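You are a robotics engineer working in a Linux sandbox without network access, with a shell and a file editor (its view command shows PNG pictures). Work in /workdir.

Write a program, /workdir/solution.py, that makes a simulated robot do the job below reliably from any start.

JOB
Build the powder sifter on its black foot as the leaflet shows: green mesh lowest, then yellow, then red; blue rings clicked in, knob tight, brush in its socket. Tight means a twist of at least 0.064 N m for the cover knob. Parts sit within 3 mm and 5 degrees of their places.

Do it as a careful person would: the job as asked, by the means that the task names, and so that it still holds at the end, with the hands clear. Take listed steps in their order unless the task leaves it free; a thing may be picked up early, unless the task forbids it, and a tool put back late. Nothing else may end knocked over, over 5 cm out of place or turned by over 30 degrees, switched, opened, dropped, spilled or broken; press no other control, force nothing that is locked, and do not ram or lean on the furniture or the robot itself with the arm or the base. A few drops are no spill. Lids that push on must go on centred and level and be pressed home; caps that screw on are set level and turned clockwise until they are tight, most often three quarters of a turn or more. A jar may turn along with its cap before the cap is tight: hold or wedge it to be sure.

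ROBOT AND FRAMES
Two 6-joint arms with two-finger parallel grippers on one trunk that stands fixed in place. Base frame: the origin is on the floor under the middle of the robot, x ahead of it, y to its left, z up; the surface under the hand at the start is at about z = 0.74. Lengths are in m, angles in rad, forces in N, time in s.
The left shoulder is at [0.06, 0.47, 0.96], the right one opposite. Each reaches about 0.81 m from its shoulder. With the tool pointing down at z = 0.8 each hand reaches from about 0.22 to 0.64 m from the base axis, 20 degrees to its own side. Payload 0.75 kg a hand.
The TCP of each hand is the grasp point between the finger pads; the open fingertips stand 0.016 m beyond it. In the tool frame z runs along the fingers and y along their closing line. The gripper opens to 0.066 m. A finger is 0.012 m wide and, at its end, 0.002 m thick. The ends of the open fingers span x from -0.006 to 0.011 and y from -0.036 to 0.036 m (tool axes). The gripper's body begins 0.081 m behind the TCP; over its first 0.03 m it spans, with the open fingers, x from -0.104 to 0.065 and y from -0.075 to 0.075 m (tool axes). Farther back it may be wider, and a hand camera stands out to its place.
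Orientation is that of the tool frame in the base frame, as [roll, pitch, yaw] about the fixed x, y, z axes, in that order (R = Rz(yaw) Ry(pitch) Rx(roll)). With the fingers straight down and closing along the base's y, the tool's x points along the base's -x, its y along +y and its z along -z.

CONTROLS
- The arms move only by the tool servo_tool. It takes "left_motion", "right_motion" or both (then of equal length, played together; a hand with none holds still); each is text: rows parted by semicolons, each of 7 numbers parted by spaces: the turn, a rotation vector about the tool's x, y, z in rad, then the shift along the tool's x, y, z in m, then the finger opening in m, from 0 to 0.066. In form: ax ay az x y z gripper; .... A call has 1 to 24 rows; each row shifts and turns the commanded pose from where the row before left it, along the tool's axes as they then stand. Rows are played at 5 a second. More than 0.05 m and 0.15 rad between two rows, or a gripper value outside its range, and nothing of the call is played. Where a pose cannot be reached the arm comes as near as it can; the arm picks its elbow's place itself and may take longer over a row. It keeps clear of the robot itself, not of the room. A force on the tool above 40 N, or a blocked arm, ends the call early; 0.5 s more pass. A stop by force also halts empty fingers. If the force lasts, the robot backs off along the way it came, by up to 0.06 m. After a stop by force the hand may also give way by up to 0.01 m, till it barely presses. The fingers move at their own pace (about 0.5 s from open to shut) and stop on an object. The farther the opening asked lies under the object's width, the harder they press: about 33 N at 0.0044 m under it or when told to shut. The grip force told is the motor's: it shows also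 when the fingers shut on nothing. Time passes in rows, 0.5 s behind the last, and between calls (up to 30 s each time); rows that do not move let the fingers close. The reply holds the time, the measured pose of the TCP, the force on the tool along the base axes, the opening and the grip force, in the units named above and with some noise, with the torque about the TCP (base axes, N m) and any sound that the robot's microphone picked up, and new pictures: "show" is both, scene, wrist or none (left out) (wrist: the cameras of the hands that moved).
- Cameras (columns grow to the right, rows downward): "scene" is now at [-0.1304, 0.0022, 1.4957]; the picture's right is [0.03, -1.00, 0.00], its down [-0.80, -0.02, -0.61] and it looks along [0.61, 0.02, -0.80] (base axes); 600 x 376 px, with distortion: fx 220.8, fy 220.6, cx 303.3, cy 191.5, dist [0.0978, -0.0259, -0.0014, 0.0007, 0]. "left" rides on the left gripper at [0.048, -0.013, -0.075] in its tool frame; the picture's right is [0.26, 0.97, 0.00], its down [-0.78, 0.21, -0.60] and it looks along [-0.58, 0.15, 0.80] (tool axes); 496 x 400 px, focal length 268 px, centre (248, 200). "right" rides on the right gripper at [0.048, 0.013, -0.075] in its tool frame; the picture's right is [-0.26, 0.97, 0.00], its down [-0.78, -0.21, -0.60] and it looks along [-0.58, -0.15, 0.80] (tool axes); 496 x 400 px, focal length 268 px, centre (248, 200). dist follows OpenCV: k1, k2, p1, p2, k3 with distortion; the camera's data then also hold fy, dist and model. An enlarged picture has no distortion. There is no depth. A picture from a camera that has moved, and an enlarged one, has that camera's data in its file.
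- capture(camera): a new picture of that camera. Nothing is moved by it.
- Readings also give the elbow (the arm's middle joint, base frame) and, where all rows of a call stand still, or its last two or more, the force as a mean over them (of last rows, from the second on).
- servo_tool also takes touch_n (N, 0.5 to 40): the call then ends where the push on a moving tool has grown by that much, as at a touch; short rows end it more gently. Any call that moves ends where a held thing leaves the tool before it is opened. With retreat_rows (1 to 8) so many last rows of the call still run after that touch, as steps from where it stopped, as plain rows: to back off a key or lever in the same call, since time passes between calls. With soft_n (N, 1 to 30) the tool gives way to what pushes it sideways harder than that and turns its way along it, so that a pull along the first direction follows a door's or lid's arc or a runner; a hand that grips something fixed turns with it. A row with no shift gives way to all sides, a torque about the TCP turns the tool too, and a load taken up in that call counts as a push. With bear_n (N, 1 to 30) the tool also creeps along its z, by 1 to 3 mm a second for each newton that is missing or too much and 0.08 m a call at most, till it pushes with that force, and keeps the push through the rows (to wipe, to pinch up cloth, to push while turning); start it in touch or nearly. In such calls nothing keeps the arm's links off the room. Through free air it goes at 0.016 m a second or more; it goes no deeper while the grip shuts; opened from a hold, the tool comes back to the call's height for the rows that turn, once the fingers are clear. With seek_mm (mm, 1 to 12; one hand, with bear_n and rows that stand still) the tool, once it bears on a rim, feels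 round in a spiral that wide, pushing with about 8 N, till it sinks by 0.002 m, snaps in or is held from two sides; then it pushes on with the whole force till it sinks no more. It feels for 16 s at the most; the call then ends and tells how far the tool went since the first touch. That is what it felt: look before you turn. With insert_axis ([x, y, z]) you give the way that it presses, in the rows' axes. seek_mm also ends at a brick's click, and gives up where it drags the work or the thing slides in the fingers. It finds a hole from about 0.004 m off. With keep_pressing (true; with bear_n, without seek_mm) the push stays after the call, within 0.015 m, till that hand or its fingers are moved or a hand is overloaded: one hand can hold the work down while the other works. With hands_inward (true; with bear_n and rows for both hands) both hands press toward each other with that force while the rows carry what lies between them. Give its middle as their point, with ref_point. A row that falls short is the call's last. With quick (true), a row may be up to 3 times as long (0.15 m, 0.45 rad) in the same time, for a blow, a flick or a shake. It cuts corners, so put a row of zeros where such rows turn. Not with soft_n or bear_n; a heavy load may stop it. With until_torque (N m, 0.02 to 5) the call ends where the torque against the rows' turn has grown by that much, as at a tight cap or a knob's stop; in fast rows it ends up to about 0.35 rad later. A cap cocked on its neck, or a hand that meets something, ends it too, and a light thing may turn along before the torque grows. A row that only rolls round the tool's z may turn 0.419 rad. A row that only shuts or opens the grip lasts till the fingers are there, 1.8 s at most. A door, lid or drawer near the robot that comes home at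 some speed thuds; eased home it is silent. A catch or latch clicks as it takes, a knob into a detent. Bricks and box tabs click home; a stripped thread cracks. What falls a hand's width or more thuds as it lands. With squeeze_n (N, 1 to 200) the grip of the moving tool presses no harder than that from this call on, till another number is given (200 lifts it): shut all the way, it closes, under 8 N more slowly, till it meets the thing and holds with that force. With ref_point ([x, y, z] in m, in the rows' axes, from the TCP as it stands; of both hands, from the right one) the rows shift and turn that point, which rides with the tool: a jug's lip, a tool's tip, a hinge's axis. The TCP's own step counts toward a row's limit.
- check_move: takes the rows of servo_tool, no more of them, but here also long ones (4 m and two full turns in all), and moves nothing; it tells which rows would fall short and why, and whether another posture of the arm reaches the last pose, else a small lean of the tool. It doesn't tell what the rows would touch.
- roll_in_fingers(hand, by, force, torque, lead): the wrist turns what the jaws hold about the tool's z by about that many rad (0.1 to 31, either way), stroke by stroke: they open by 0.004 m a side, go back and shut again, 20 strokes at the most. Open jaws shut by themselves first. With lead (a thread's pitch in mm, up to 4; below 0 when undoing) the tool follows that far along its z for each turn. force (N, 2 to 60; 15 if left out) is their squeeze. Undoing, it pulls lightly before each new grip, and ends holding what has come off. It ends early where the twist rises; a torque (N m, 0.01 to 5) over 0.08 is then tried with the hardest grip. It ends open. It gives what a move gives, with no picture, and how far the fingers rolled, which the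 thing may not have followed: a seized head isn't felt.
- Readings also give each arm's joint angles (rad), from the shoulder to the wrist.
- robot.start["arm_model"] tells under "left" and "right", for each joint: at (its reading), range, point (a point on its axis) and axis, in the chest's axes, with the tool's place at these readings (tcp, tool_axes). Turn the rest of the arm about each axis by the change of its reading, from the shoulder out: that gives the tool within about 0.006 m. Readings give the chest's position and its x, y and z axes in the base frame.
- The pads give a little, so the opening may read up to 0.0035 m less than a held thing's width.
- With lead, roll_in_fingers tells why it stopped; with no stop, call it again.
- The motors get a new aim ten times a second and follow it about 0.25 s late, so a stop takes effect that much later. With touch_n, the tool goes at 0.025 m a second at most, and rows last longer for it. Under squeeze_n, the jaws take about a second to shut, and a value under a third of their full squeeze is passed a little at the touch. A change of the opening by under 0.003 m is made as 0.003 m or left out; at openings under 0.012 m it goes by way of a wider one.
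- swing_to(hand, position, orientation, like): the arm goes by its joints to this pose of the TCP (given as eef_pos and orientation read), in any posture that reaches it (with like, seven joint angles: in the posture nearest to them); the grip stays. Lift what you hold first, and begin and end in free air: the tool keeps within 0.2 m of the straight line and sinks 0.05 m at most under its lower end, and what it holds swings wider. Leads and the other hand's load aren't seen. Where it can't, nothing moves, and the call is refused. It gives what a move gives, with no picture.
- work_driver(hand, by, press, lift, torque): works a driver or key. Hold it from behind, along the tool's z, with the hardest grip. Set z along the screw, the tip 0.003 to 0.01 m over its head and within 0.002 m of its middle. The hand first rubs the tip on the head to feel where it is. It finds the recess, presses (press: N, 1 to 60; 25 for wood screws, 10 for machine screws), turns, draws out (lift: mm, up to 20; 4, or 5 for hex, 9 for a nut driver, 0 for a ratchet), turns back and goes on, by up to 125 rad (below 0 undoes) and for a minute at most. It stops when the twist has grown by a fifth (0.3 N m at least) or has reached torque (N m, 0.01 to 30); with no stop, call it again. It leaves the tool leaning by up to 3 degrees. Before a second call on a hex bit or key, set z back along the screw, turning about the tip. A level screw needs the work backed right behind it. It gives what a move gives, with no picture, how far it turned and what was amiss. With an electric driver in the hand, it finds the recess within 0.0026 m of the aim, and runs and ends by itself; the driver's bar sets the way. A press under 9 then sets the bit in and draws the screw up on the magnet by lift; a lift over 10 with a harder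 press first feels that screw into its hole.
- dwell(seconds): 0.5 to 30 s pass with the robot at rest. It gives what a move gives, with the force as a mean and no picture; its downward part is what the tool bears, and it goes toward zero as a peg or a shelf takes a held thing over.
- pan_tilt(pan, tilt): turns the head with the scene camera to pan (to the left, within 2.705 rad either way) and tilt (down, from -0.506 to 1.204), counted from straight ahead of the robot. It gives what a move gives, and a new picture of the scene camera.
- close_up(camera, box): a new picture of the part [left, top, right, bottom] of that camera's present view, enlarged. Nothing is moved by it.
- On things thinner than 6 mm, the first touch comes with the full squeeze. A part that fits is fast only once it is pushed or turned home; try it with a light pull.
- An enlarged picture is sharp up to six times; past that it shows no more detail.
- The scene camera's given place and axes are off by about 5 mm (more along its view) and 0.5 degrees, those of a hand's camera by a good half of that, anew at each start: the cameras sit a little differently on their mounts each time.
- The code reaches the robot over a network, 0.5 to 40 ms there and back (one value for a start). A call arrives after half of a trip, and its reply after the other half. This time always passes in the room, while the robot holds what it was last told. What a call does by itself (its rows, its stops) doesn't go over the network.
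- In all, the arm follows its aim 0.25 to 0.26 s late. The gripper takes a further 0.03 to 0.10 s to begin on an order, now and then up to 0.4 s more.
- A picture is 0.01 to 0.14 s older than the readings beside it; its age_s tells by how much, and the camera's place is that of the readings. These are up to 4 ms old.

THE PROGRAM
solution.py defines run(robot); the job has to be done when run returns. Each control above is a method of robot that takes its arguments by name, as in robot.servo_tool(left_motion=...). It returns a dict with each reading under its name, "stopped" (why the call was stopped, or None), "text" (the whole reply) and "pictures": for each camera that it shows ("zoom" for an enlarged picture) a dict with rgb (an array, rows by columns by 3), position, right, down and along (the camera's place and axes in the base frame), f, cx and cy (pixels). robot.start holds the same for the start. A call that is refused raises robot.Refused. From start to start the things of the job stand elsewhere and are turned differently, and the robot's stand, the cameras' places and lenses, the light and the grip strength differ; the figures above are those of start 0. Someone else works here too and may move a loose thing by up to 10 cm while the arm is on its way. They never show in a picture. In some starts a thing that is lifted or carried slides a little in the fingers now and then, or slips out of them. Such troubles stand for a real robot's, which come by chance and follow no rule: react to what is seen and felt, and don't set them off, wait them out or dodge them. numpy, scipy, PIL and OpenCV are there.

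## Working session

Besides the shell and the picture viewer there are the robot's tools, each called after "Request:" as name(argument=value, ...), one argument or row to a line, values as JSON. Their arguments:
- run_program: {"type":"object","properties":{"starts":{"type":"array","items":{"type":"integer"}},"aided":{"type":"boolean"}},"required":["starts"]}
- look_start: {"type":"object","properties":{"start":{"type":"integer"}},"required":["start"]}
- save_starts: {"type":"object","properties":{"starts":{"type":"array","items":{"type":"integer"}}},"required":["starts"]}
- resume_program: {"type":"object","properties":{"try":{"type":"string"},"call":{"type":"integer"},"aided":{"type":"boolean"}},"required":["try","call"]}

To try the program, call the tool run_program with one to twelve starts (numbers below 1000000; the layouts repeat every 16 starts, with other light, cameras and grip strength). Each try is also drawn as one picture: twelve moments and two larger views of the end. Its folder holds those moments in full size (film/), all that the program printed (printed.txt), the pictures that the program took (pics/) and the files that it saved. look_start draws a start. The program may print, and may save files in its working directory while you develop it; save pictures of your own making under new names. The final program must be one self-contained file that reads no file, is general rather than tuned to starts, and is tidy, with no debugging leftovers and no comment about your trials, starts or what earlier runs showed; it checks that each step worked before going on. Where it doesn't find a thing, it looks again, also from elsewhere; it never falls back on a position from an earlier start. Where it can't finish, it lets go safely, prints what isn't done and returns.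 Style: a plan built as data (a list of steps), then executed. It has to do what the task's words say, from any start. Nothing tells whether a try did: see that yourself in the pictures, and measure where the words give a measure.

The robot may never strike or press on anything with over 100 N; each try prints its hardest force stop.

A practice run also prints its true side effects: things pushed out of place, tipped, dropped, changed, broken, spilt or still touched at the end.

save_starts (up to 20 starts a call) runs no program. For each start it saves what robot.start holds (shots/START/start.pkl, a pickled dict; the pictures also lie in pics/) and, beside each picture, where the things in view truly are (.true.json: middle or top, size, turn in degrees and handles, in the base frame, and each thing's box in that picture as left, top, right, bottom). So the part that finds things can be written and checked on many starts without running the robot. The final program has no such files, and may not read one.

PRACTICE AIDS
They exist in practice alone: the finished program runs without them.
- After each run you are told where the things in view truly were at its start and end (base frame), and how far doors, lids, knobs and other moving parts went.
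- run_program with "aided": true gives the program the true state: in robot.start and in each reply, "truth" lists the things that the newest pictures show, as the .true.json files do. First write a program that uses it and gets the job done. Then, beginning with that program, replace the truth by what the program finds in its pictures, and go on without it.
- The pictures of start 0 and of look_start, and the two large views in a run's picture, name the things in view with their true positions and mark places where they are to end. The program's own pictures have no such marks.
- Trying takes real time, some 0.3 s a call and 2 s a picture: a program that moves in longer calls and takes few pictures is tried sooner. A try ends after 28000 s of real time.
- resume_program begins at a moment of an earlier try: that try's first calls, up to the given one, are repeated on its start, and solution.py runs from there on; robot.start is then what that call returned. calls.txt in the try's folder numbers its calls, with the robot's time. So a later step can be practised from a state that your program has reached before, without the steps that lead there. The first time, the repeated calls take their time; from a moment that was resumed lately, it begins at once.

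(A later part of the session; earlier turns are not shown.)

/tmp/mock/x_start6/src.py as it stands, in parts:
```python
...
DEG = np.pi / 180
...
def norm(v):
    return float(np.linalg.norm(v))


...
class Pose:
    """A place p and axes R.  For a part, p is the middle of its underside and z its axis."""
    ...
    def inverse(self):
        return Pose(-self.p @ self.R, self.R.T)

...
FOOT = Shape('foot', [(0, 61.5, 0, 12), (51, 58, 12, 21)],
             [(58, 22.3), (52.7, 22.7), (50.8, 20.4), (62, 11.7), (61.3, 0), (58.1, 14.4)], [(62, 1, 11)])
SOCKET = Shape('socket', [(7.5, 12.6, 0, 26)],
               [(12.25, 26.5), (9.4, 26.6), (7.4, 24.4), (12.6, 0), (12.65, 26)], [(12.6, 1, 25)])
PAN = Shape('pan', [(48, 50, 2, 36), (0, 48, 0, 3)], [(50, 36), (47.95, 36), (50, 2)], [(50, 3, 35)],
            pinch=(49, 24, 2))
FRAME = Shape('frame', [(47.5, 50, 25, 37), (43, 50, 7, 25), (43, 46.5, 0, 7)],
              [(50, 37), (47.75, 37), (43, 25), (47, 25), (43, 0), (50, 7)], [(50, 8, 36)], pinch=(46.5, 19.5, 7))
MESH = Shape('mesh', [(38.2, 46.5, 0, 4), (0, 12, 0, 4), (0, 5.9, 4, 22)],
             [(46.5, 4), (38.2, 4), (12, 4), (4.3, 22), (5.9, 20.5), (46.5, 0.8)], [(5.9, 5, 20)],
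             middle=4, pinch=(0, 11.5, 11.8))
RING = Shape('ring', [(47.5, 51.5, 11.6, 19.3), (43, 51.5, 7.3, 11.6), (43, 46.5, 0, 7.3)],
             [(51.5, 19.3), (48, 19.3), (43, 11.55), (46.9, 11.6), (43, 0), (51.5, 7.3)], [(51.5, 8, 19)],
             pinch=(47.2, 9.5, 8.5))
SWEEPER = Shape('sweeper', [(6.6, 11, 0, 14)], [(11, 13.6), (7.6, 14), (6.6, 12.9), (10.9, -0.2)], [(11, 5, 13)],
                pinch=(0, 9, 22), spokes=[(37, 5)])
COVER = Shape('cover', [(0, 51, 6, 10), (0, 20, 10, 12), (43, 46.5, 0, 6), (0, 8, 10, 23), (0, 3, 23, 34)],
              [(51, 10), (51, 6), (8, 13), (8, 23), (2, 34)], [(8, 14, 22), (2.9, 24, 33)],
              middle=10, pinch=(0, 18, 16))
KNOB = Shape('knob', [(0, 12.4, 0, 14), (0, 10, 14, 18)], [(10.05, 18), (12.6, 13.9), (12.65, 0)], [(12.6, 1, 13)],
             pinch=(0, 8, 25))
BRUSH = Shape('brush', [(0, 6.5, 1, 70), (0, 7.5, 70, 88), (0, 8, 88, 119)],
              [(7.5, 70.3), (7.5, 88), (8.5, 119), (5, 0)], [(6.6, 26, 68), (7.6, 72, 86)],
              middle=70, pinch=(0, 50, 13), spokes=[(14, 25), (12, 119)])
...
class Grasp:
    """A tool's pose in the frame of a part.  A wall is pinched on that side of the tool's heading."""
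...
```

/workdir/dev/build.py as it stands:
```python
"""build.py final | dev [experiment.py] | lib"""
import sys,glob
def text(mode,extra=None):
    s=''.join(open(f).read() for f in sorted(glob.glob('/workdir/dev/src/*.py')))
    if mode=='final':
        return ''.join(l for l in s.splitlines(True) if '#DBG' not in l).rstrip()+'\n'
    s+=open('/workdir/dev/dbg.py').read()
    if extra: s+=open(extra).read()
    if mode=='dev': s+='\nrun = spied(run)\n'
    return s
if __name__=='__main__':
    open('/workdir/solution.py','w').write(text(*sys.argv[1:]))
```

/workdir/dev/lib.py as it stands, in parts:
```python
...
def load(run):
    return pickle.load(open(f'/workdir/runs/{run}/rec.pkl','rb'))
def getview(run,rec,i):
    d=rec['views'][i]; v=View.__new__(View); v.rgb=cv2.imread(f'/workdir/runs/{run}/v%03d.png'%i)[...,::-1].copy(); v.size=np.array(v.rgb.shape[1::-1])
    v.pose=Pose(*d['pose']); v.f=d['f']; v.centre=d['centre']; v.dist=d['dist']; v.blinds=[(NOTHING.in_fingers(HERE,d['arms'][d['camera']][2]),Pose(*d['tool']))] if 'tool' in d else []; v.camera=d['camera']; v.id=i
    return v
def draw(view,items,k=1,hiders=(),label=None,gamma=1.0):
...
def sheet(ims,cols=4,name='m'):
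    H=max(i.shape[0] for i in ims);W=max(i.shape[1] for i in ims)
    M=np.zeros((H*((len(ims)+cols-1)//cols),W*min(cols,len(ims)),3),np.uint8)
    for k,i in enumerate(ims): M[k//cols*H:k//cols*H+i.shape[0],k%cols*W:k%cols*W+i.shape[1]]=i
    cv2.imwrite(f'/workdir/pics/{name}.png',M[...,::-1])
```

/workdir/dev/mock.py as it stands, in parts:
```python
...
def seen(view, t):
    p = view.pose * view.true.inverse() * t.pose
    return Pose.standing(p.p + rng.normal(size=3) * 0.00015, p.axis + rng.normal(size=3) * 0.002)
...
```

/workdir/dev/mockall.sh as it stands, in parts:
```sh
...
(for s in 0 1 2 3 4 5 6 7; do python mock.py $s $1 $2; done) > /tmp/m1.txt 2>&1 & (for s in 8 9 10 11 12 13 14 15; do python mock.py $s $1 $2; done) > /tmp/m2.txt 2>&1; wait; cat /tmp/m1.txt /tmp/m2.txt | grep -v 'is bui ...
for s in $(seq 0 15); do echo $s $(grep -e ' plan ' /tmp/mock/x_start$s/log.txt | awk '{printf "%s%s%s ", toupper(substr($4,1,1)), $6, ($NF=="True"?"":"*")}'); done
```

```bash
cd /workdir/dev; cat > t32.py <<'E'
"""overlay of the best fit of each shape per view, also for in-hand fits: t32.py RUN views [cols] [k]"""
from lib import *
run=sys.argv[1]; rec=load(run)
S={s.name:s for s in (FOOT,SOCKET,PAN,FRAME,RING,MESH,SWEEPER,COVER,KNOB,BRUSH)}
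ims=[]
for i in map(int,sys.argv[2].split(',')):
    v=getview(run,rec,i); fits=[f for f in rec['fits'] if f['view']==i]; items=[]
    for name in sorted(set(f['shape'] for f in fits)):
        f=max([f for f in fits if f['shape']==name],key=lambda f:f['score']); p=Pose(*f['pose'])
        print(i,v.camera,name,p.p,'%.2f'%f['score'])
        if norm(p.p)<0.05:
            lean=float(sys.argv[5])*DEG; p=Pose(*rec['views'][i]['tool'])*Grasp(S[name],0,lean,0).tool.inverse()*p
        items.append((S[name],p))
    ims.append(draw(v,items,k=float(sys.argv[4]) if len(sys.argv)>4 else 1.4,label='v%d'%i,gamma=0.7))
sheet(ims,int(sys.argv[3]) if len(sys.argv)>3 else 2)
E
sed -n '/STEP brush/,$p' ../runs/021_start206/log.txt | grep -e 'socket p' -e 'foot p' | cut -c1-140 | head -20; python t32.py 021_start206 347,349,338,355 2 1.4 36
```

```text
[982 1190s]    fit#847 v336 foot p [0.5482 0.0356 0.7538] d [-1.7 -0.2  1.2] ax [-0.2  1.2] sc 0.38 n 371 err 0.62 0.36
[982 1190s]    fit#848 v336 foot p [0.5529 0.0549 0.7707] d [ 2.1  0.5 -1. ] ax [ 1.9 -3.9] sc 0.22 n 152 err 1.85 1.19
[982 1190s]    fit#849 v336 foot p [0.5122 0.0556 0.7575] d [3.7 8.6 5.9] ax [0.5 1.6] sc 0.12 n 207 err 3.96 1.45
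[983 1190s]    fit#850 v337 foot p [0.5406 0.037  0.7519] d [-0.1  0.   0.8] ax [0.3 0.8] sc 0.34 n 420 err 0.32 0.23
[984 1190s]    fit#851 v338 socket p [0.4572 0.0347 0.7713] d [-0.  -4.6  3.8] ax [ 0. -0.] sc 0.50 n 324 err 0.59 0.13
[984 1190s]    fit#852 v338 socket p [0.4572 0.0348 0.7713] d [ 4.5  2.7 12.5] ax [ 0. -0.] sc 0.50 n 324 err 0.59 0.13
[984 1190s]    fit#853 v338 socket p [0.4572 0.0347 0.7713] d [-0.3  2.9 13. ] ax [ 0. -0.] sc 0.50 n 324 err 0.59 0.13
[987 1193s]    fit#855 v339 foot p [0.5324 0.0298 0.7456] d [-3.3  0.7 -1.4] ax [ 1.5 -0.4] sc 0.37 n 187 err 0.85 0.90
[987 1193s]    fit#856 v339 foot p [0.5614 0.0716 0.7715] d [5.8 2.8 6.6] ax [-1.6 -1.8] sc 0.14 n 151 err 4.67 2.07
[987 1193s]    fit#857 v339 foot p [0.5478 0.0583 0.7453] d [11.  -8.9  0.9] ax [-0.4 -2.5] sc 0.12 n 169 err 2.89 1.82
[987 1193s]    fit#858 v339 socket p [0.4695 0.0719 0.774 ] d [-3.   1.7 -0.7] ax [ 0. -0.] sc 0.16 n 66 err 4.63 0.14
347 left brush [ 0.0001 -0.0005  0.0019] 0.41
349 right brush [0.4552 0.0399 0.7995] 0.54
338 right socket [0.4572 0.0347 0.7713] 0.50
355 right brush [0.4549 0.039  0.7918] 0.53
```

View /workdir/pics/m.png

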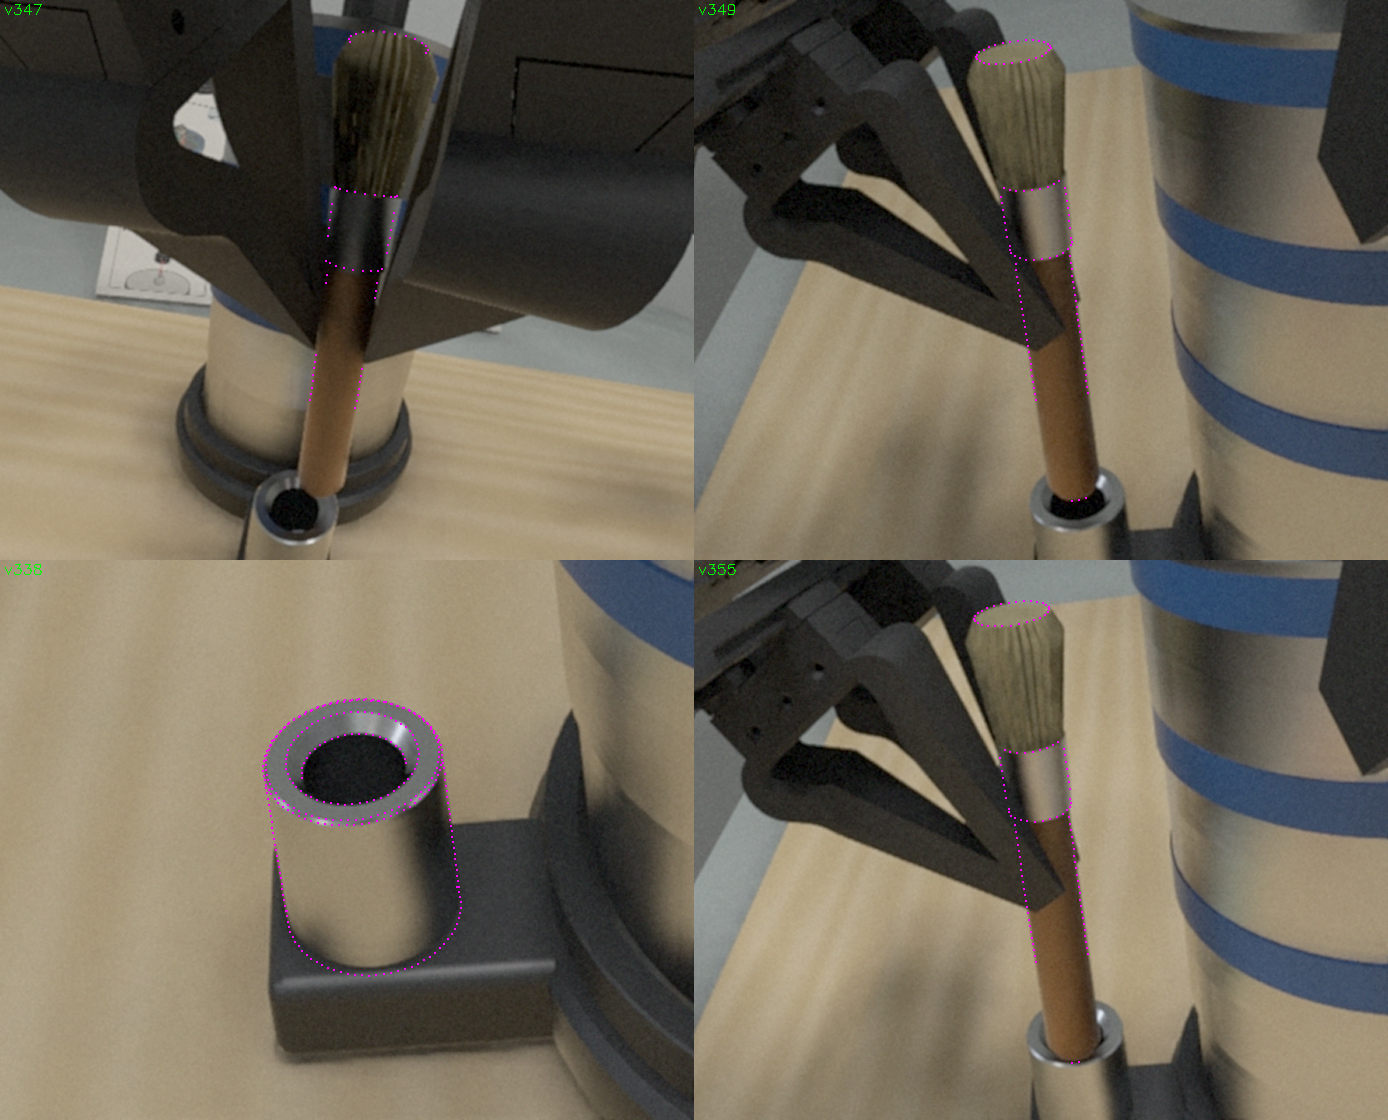

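```bash
cd /workdir/dev; cat > t33.py <<'E'
import sys,re,glob,numpy as np,pickle
for shape in ('sweeper','brush','knob'):
  print(shape)
  for f in sorted(glob.glob('/workdir/runs/%s_*/rec.pkl'%sys.argv[1])):
    R=pickle.load(open(f,'rb')); seen={}
    for x in R['fits']:
        if x['shape']==shape and np.linalg.norm(x['guess'][0])==0: seen[x['view']]=x
    groups=[]
    for v,x in seen.items():
        if not groups or v-groups[-1][-1][0]>8: groups.append([])
        groups[-1].append((v,x['score'],x['pose'][0]*1e3))
    print('  ',f.split('start')[1][:3],' | '.join('v%d %.2f..%.2f sd%.1f'%(g[0][0],min(a[1] for a in g),max(a[1] for a in g),np.linalg.norm(np.std([a[2] for a in g],0))) for g in groups))
E
python t33.py 021; awk -F'[][ ]' '$2>=539 && $2<=542' ../runs/021_start215/log.txt | cut -c1-150
```

```text
sweeper
   200 v89 0.40..0.59 sd0.8 | v166 0.58..0.66 sd0.5 | v240 0.57..0.64 sd0.3
   201 v88 0.51..0.56 sd0.2 | v151 0.67..0.80 sd0.5 | v218 0.50..0.59 sd0.4
   202 v75 0.47..0.52 sd0.1 | v136 0.49..0.54 sd0.1 | v200 0.53..0.64 sd0.4
   203 v78 0.56..0.62 sd0.3 | v150 0.59..0.63 sd0.1 | v231 0.62..0.65 sd0.1
   204 v78 0.49..0.60 sd0.3 | v147 0.40..0.59 sd0.4 | v210 0.48..0.64 sd0.4
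   205 v77 0.49..0.61 sd0.6 | v133 0.37..0.49 sd0.5 | v195 0.50..0.56 sd0.4
   206 v96 0.40..0.47 sd0.3 | v163 0.38..0.45 sd0.2 | v229 0.40..0.50 sd1.4
   208 v85 0.47..0.51 sd0.3 | v160 0.45..0.49 sd0.2 | v221 0.46..0.48 sd0.3
   209 v76 0.49..0.54 sd0.3 | v131 0.44..0.55 sd0.5 | v188 0.39..0.52 sd0.5
   213 v81 0.53..0.58 sd0.2 | v146 0.54..0.56 sd0.1 | v213 0.52..0.57 sd0.1
   214 v78 0.56..0.65 sd0.2 | v140 0.45..0.50 sd0.2 | v201 0.50..0.55 sd0.4
   215 v76 0.47..0.53 sd0.2 | v139 0.47..0.57 sd0.3 | v214 0.35..0.57 sd0.8
brush
   200 v359 0.45..0.52 sd1.6
   201 v329 0.50..0.56 sd3.7
   202 v313 0.35..0.44 sd3.9
   203 v332 0.40..0.49 sd1.3
   204 v314 0.46..0.59 sd2.2
   205 
   206 v339 0.31..0.43 sd3.8
   208 v321 0.56..0.66 sd0.9
   209 v302 0.48..0.51 sd2.5
   213 v314 0.50..0.57 sd0.6
   214 v305 0.46..0.52 sd1.4
   215 v330 0.45..0.50 sd1.1
knob
   200 v275 0.61..0.63 sd0.2
   201 v253 0.57..0.60 sd0.3
   202 v239 0.64..0.68 sd0.2
   203 v265 0.59..0.65 sd0.3
   204 v246 0.60..0.71 sd0.5
   205 v223 0.61..0.66 sd0.4
   206 v261 0.48..0.56 sd0.4
   208 v253 0.50..0.54 sd0.5
   209 v222 0.57..0.65 sd0.3
   213 v248 0.56..0.62 sd0.5
   214 v230 0.60..0.68 sd0.3
   215 v256 0.57..0.61 sd0.4
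[541 628s]    fit#465 v214 sweeper p [ 0.0036 -0.0004  0.0006] d [ 3.6 -0.4  0.6] ax [-9.  -0.1] sc 0.35 n 80 err 0.83 1.53
[541 628s]    fit#466 v214 sweeper p [ 0.0035 -0.0004  0.0007] d [ 2.6  1.  -0.6] ax [-9.1 -1.1] sc 0.36 n 83 err 0.85 1.65
[541 628s]    fit#467 v214 sweeper p [ 0.0056 -0.0165 -0.0061] d [7.5 1.1 4. ] ax [1.2 0.1] sc 0.23 n 48 err 2.54 3.10
[541 628s]    fit#468 v214 sweeper p [ 0.0035 -0.0004  0.0007] d [-0.9 -1.  -8.6] ax [-9.3 -0.8] sc 0.36 n 83 err 0.85 1.66
[541 628s]    no sight see_twofold the sweeper is not seen in the fingers
[542 628s]    fit#469 v215 sweeper p [ 0.5519 -0.0249  0.9379] d [-1.  -4.9 -0.6] ax [-1.6 -3.6] sc 0.22 n 93 err 2.15 2.14
[542 628s]    fit#470 v215 sweeper p [ 0.5465 -0.0222  0.941 ] d [ 1.7 -3.9  1. ] ax [-2.  -6.8] sc 0.21 n 95 err 2.40 2.03
[542 628s]    fit#471 v215 sweeper p [ 0.5356 -0.0144  0.9482] d [ 1.8 -1.   1.5] ax [-3.6  3.6] sc 0.18 n 97 err 2.68 2.34
[542 628s]    no sight see_from_aside the sweeper is not seen
[542 628s] SETBACK the sweeper is not seen in the fingers
```

```bash
cd /workdir/dev; grep -v ' option ' ../runs/021_start215/log.txt | awk -F'[][ ]' '$2>=515 && $2<=540' | grep -e plan -e miss -e grasp -e width -e 'sweeper p' | cut -c1-150; python t32.py 021_start215 214,215,210,211 2 1.3 36
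```

```text
[517 599s]    fit#440 v206 sweeper p [ 0.2212 -0.5996  0.7512] d [-1.3  3.4 -0.8] ax [-0.2  0.2] sc 0.17 n 58 err 2.78 6.34
[517 599s]    fit#441 v206 sweeper p [ 0.2202 -0.3771  0.7518] d [-2.3 -0.6 -0.2] ax [-1.6 -0. ] sc 0.19 n 60 err 2.58 6.85
[517 599s]    fit#442 v206 sweeper p [ 0.1699 -0.6711  0.7512] d [-1.6  3.9 -0.8] ax [-0.8 -3. ] sc 0.15 n 56 err 2.82 5.39
[517 599s]    fit#443 v206 sweeper p [ 0.2203 -0.4128  0.7515] d [-0.7  2.7 -0.5] ax [-1.1  0.2] sc 0.16 n 59 err 2.60 5.56
[517 599s]    fit#444 v206 sweeper p [0.2145 0.5935 0.7519] d [-0.5 -0.5 -0.1] ax [0.7 0.6] sc 0.20 n 58 err 2.74 5.68
[517 599s]    fit#445 v206 sweeper p [0.6193 0.4566 0.7516] d [-3.7 -0.9 -0.4] ax [1.8 9.1] sc 0.44 n 53 err 2.96 4.67
[517 599s] plan left lean 41 [0.6193 0.4566 0.7516] True
[520 603s]    fit#446 v207 sweeper p [0.6274 0.448  0.7492] d [ 7.3 -8.  -4. ] ax [ 0.1 29.2] sc 0.64 n 203 err 0.48 0.44
[520 603s]    fit#447 v207 sweeper p [0.6091 0.4314 0.7449] d [ 4.3 -1.2  0.3] ax [-6.6 22.5] sc 0.18 n 221 err 0.90 0.88
[520 603s]    fit#448 v207 sweeper p [0.6153 0.4639 0.739 ] d [ 0.9  0.6 -1.2] ax [-3.   2.7] sc 0.17 n 222 err 1.03 0.77
[520 603s] plan left lean 36 [0.6274 0.448  0.7492] True
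[522 605s]    fit#449 v208 sweeper p [0.627  0.4474 0.7485] d [0.5 0.1 0.2] ax [-0.7 28.5] sc 0.67 n 192 err 0.41 0.47
[522 605s]    fit#450 v208 sweeper p [0.609  0.4455 0.7291] d [ 0.6 -0.5  2.2] ax [-5.1 21.7] sc 0.19 n 193 err 0.82 1.49
[522 605s]    fit#451 v208 sweeper p [0.627  0.4474 0.7485] d [-6.4 -4.9 -6.8] ax [-0.7 28.5] sc 0.67 n 192 err 0.41 0.47
[525 610s]    fit#452 v209 sweeper p [0.6272 0.4454 0.7507] d [-1.   0.2  0.5] ax [ 0.5 29.3] sc 0.61 n 344 err 0.13 0.20
[525 610s]    fit#453 v209 sweeper p [0.629  0.4604 0.7451] d [ 1.9  0.1 -1.8] ax [-2.6 27.8] sc 0.14 n 275 err 0.29 0.46
[525 610s]    fit#454 v209 sweeper p [0.634  0.4511 0.7574] d [-1.2  3.3 -0.5] ax [-0.7 29.4] sc 0.25 n 199 err 0.48 0.69
[525 610s]    miss [-2.9314 -3.6898 -2.9153] q [-0.148  0.702  1.662  1.292  0.447 -0.962]
[527 613s]    fit#455 v210 sweeper p [0.6279 0.4454 0.7495] d [ 1.2  0.  -0.5] ax [-0.3 29.1] sc 0.55 n 360 err 0.12 0.20
[527 613s]    fit#456 v210 sweeper p [0.6296 0.4524 0.7601] d [-4.6  5.   1.3] ax [ 1.2 29.3] sc 0.36 n 190 err 0.38 0.50
[527 613s]    fit#457 v210 sweeper p [0.6372 0.4507 0.7524] d [ 4.4 -0.2 -4.3] ax [ 0.5 29. ] sc 0.20 n 228 err 0.51 0.66
[527 613s]    miss [ 0.7406  0.217  -1.7252] q [-0.143  0.703  1.649  1.192  0.463 -0.84 ]
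[529 615s]    fit#458 v211 sweeper p [0.6283 0.4465 0.749 ] d [ 0.6 -0.2 -0.1] ax [-0.3 28.9] sc 0.53 n 405 err 0.08 0.15
[529 615s]    fit#459 v211 sweeper p [0.6271 0.4465 0.7497] d [-3.3 -2.6 -3.7] ax [ 0.2 29. ] sc 0.55 n 407 err 0.10 0.13
[529 615s]    fit#460 v211 sweeper p [0.6279 0.442  0.7415] d [ 3.3 -1.  -3.1] ax [-0.7 29.3] sc 0.16 n 372 err 0.16 0.37
[530 616s]    at grasp [-1.4823  0.2931 -1.3111] [-3.8 -0.4  4.5]
[531 617s]    width 0.0238
214 left sweeper [ 0.0035 -0.0004  0.0007] 0.36
215 right sweeper [ 0.5519 -0.0249  0.9379] 0.22
210 left sweeper [0.6279 0.4454 0.7495] 0.55
211 left sweeper [0.6271 0.4465 0.7497] 0.55
```

View /workdir/pics/m.png

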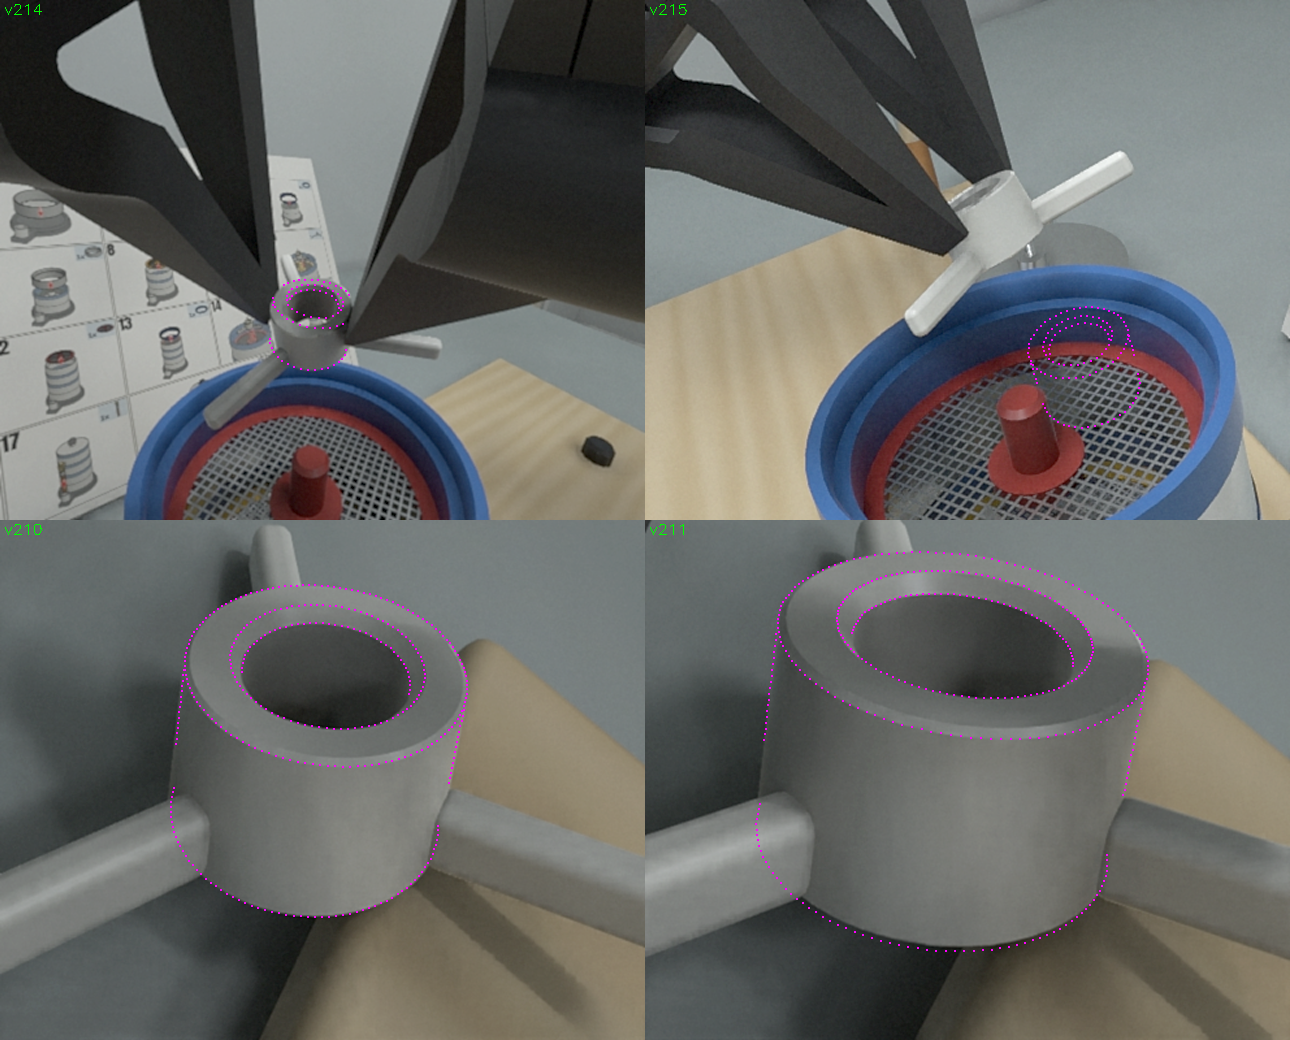

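```bash
cd /workdir/runs; f(){ grep -v -e 'fit#' -e ' option ' 021_start$1/log.txt | awk -F'[][ ]' -v a=$2 -v b=$3 '$2>=a && $2<=b' | tr -s ' ' | sed -E 's/([0-9]\.[0-9])[0-9]+/\1/g; s/array//g' | cut -c1-170; }; f 200 158 212; echo; f 208 342 366; for s in 021_*; do echo $s $(grep -e ' press [0-9]' -e 'heard' $s/log.txt | awk '/heard/{h=1} /press/{if(h){printf "%s ",$4;h=0}}') ; done
```

```text
[159 182s] gap [-0.3 -0.7 -4.3] tilt [-0.3 0.0] [-2.1 -2.6 4. ] w 7.1
[161 182s] gap [-0.7 -0.7 -3.7] tilt [-0.4 -0.1 ] [1.1 0.4 3.7] w 7.1
[163 183s] gap [-0.2 0.3 -1.0] tilt [-0.2 -0.3] [4.3 2.9 3.2] w 7.1
[166 186s] presser miss [ 3.1 -3.5 -20.8]
[168 190s] presser miss [ -2.3 3.6 -11.3]
[170 193s] presser miss [ 0.7 -0.4 -5.6]
[172 196s] press 4 ('right', ([605. , -63.6, 850.2]), ([-3.4, -3.1, 6.3])) ('left', ([566.5, 45.9, 863.3]), ([-10.8, 4.6, 7.3]))
[173 198s] press 7 ('right', ([604.4, -64.5, 849.6]), ([-2.2, -2.1, 8.4])) ('left', ([566.5, 49.4, 857. ]), ([0.9, 0.1, 5.7]))
[174 199s] press 9 ('right', ([604.4, -64.7, 849.1]), ([ 0.6, -0.7, 10.6])) ('left', ([565.6, 51.8, 846.9]), ([-0.2, 0.8, 3.1]))
[175 200s] press 11 ('right', ([604.1, -64.7, 848.8]), ([-1.2, -0.3, 10.2])) ('left', ([563.2, 53.1, 840.3]), ([-8.2, 3.5, 3.4]))
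[176 201s] press 13 ('right', ([604.1, -64.8, 848.7]), ([ 7.4, 5.6, 12.5])) ('left', ([562.6, 53.8, 837.8]), ([-2.3, 2.1, 3.6]))
[177 203s] press 15 ('right', ([603.6, -65.1, 848.6]), ([ 0.8, 0.1, 13.9])) ('left', ([562. , 54.7, 835.1]), ([0.8, 0.5, 3.6]))
[181 208s] SETBACK the ring did not click
[189 215s] gap [ -2.9 0.6 -42.4] tilt [-6.4 5.2] [-10.9 -10.6 0.1] w 6.8
[191 218s] gap [ -1.1 2.6 -16.7] tilt [0.6 0.7] [-11.8 -9.5 1.4] w 6.8
[193 222s] gap [ 0.0 -0.7 -13.1] tilt [-0.3 -0.1] [-7. -6.6 1.7] w 6.8
[195 223s] gap [-0.4 -1.3 -5.3] tilt [-0.3 -0.2] [1.9 0.5 2.6] w 6.8
[197 224s] gap [ 0.1 -1.1 -2.7] tilt [-0.3 -0.2] [2.3 0.6 3. ] w 6.8
[200 227s] presser miss [ 1.4 -1.5 -19.2]
[202 230s] presser miss [ -1.6 2.4 -13.1]
[204 234s] presser miss [ 0.1 -0.3 -6.5 ]
[206 237s] press 4 ('right', ([605.9, -62.7, 850.7]), ([0.3, 0.8, 6.6])) ('left', ([567.9, 45. , 863.2]), ([-3. , 0.3, 7.9]))
[207 238s] TEXT servo_tool ['heard: snap']
[207 238s] press 7 ('right', ([605.6, -63.1, 849.8]), ([1.1, 1.4, 7.1])) ('left', ([568.4, 45.8, 861.8]), ([ 4.2, -1.3, 9.3]))

[343 408s] gap [-1.3 -0.2 -5.0] tilt [-0.0 0.2] [1.4 1.3 3.9] w 6.3
[345 409s] gap [-1.2 -0.2 -1.8 ] tilt [-0.0 0.3] [1.6 1.4 3.5] w 6.3
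[348 412s] presser miss [ -3.1 -2.1 -25.5]
[350 416s] presser miss [ -1.3 2.9 -14.7 ]
[352 419s] presser miss [-1.0 -1.3 -7.9]
[354 422s] press 4 ('right', ([ 502.6, -153.7, 890.9]), ([-5. , -2.8, 5.9])) ('left', ([475.6, -55.3, 896.9]), ([1.9, 0.2, 7.2]))
[355 423s] press 7 ('right', ([ 502.7, -153.7, 890.6]), ([ 9.6, 7.2, 12.4])) ('left', ([476.3, -53.4, 892.8]), ([-2.2, 2.6, 8.1]))
[356 425s] press 9 ('right', ([ 502. , -154. , 890.1]), ([ 0.8, -0.3, 9.3])) ('left', ([473.6, -51.7, 880.7]), ([0.4, 0.6, 2.5]))
[357 426s] press 11 ('right', ([ 501.9, -153.8, 889.7]), ([ 6.3, 5.2, 12.9])) ('left', ([472.5, -50.8, 876.9]), ([1.3, 0.7, 3.1]))
[358 427s] press 13 ('right', ([ 501.9, -153.7, 889.4]), ([-1.1, -0.3, 10.9])) ('left', ([471.8, -49.3, 870. ]), ([-0.4, 0. , 3.1]))
[359 429s] press 15 ('right', ([ 501.9, -153.9, 889.3]), ([-6. , -4.8, 12.8])) ('left', ([470.3, -48. , 866.3]), ([ 0.8, -0.4, 2.8]))
[363 434s] SETBACK the ring did not click
021_start200 7 7 9
021_start201 7 9 9
021_start202 7 11 9
021_start203 7 7 9
021_start204 7 9 7
021_start205 7 7 9
021_start206 11 9 9
021_start208 11 7 9
021_start209 7 7 7
021_start213 7 9 7
021_start214 9 9 7
021_start215 7 9 9
```

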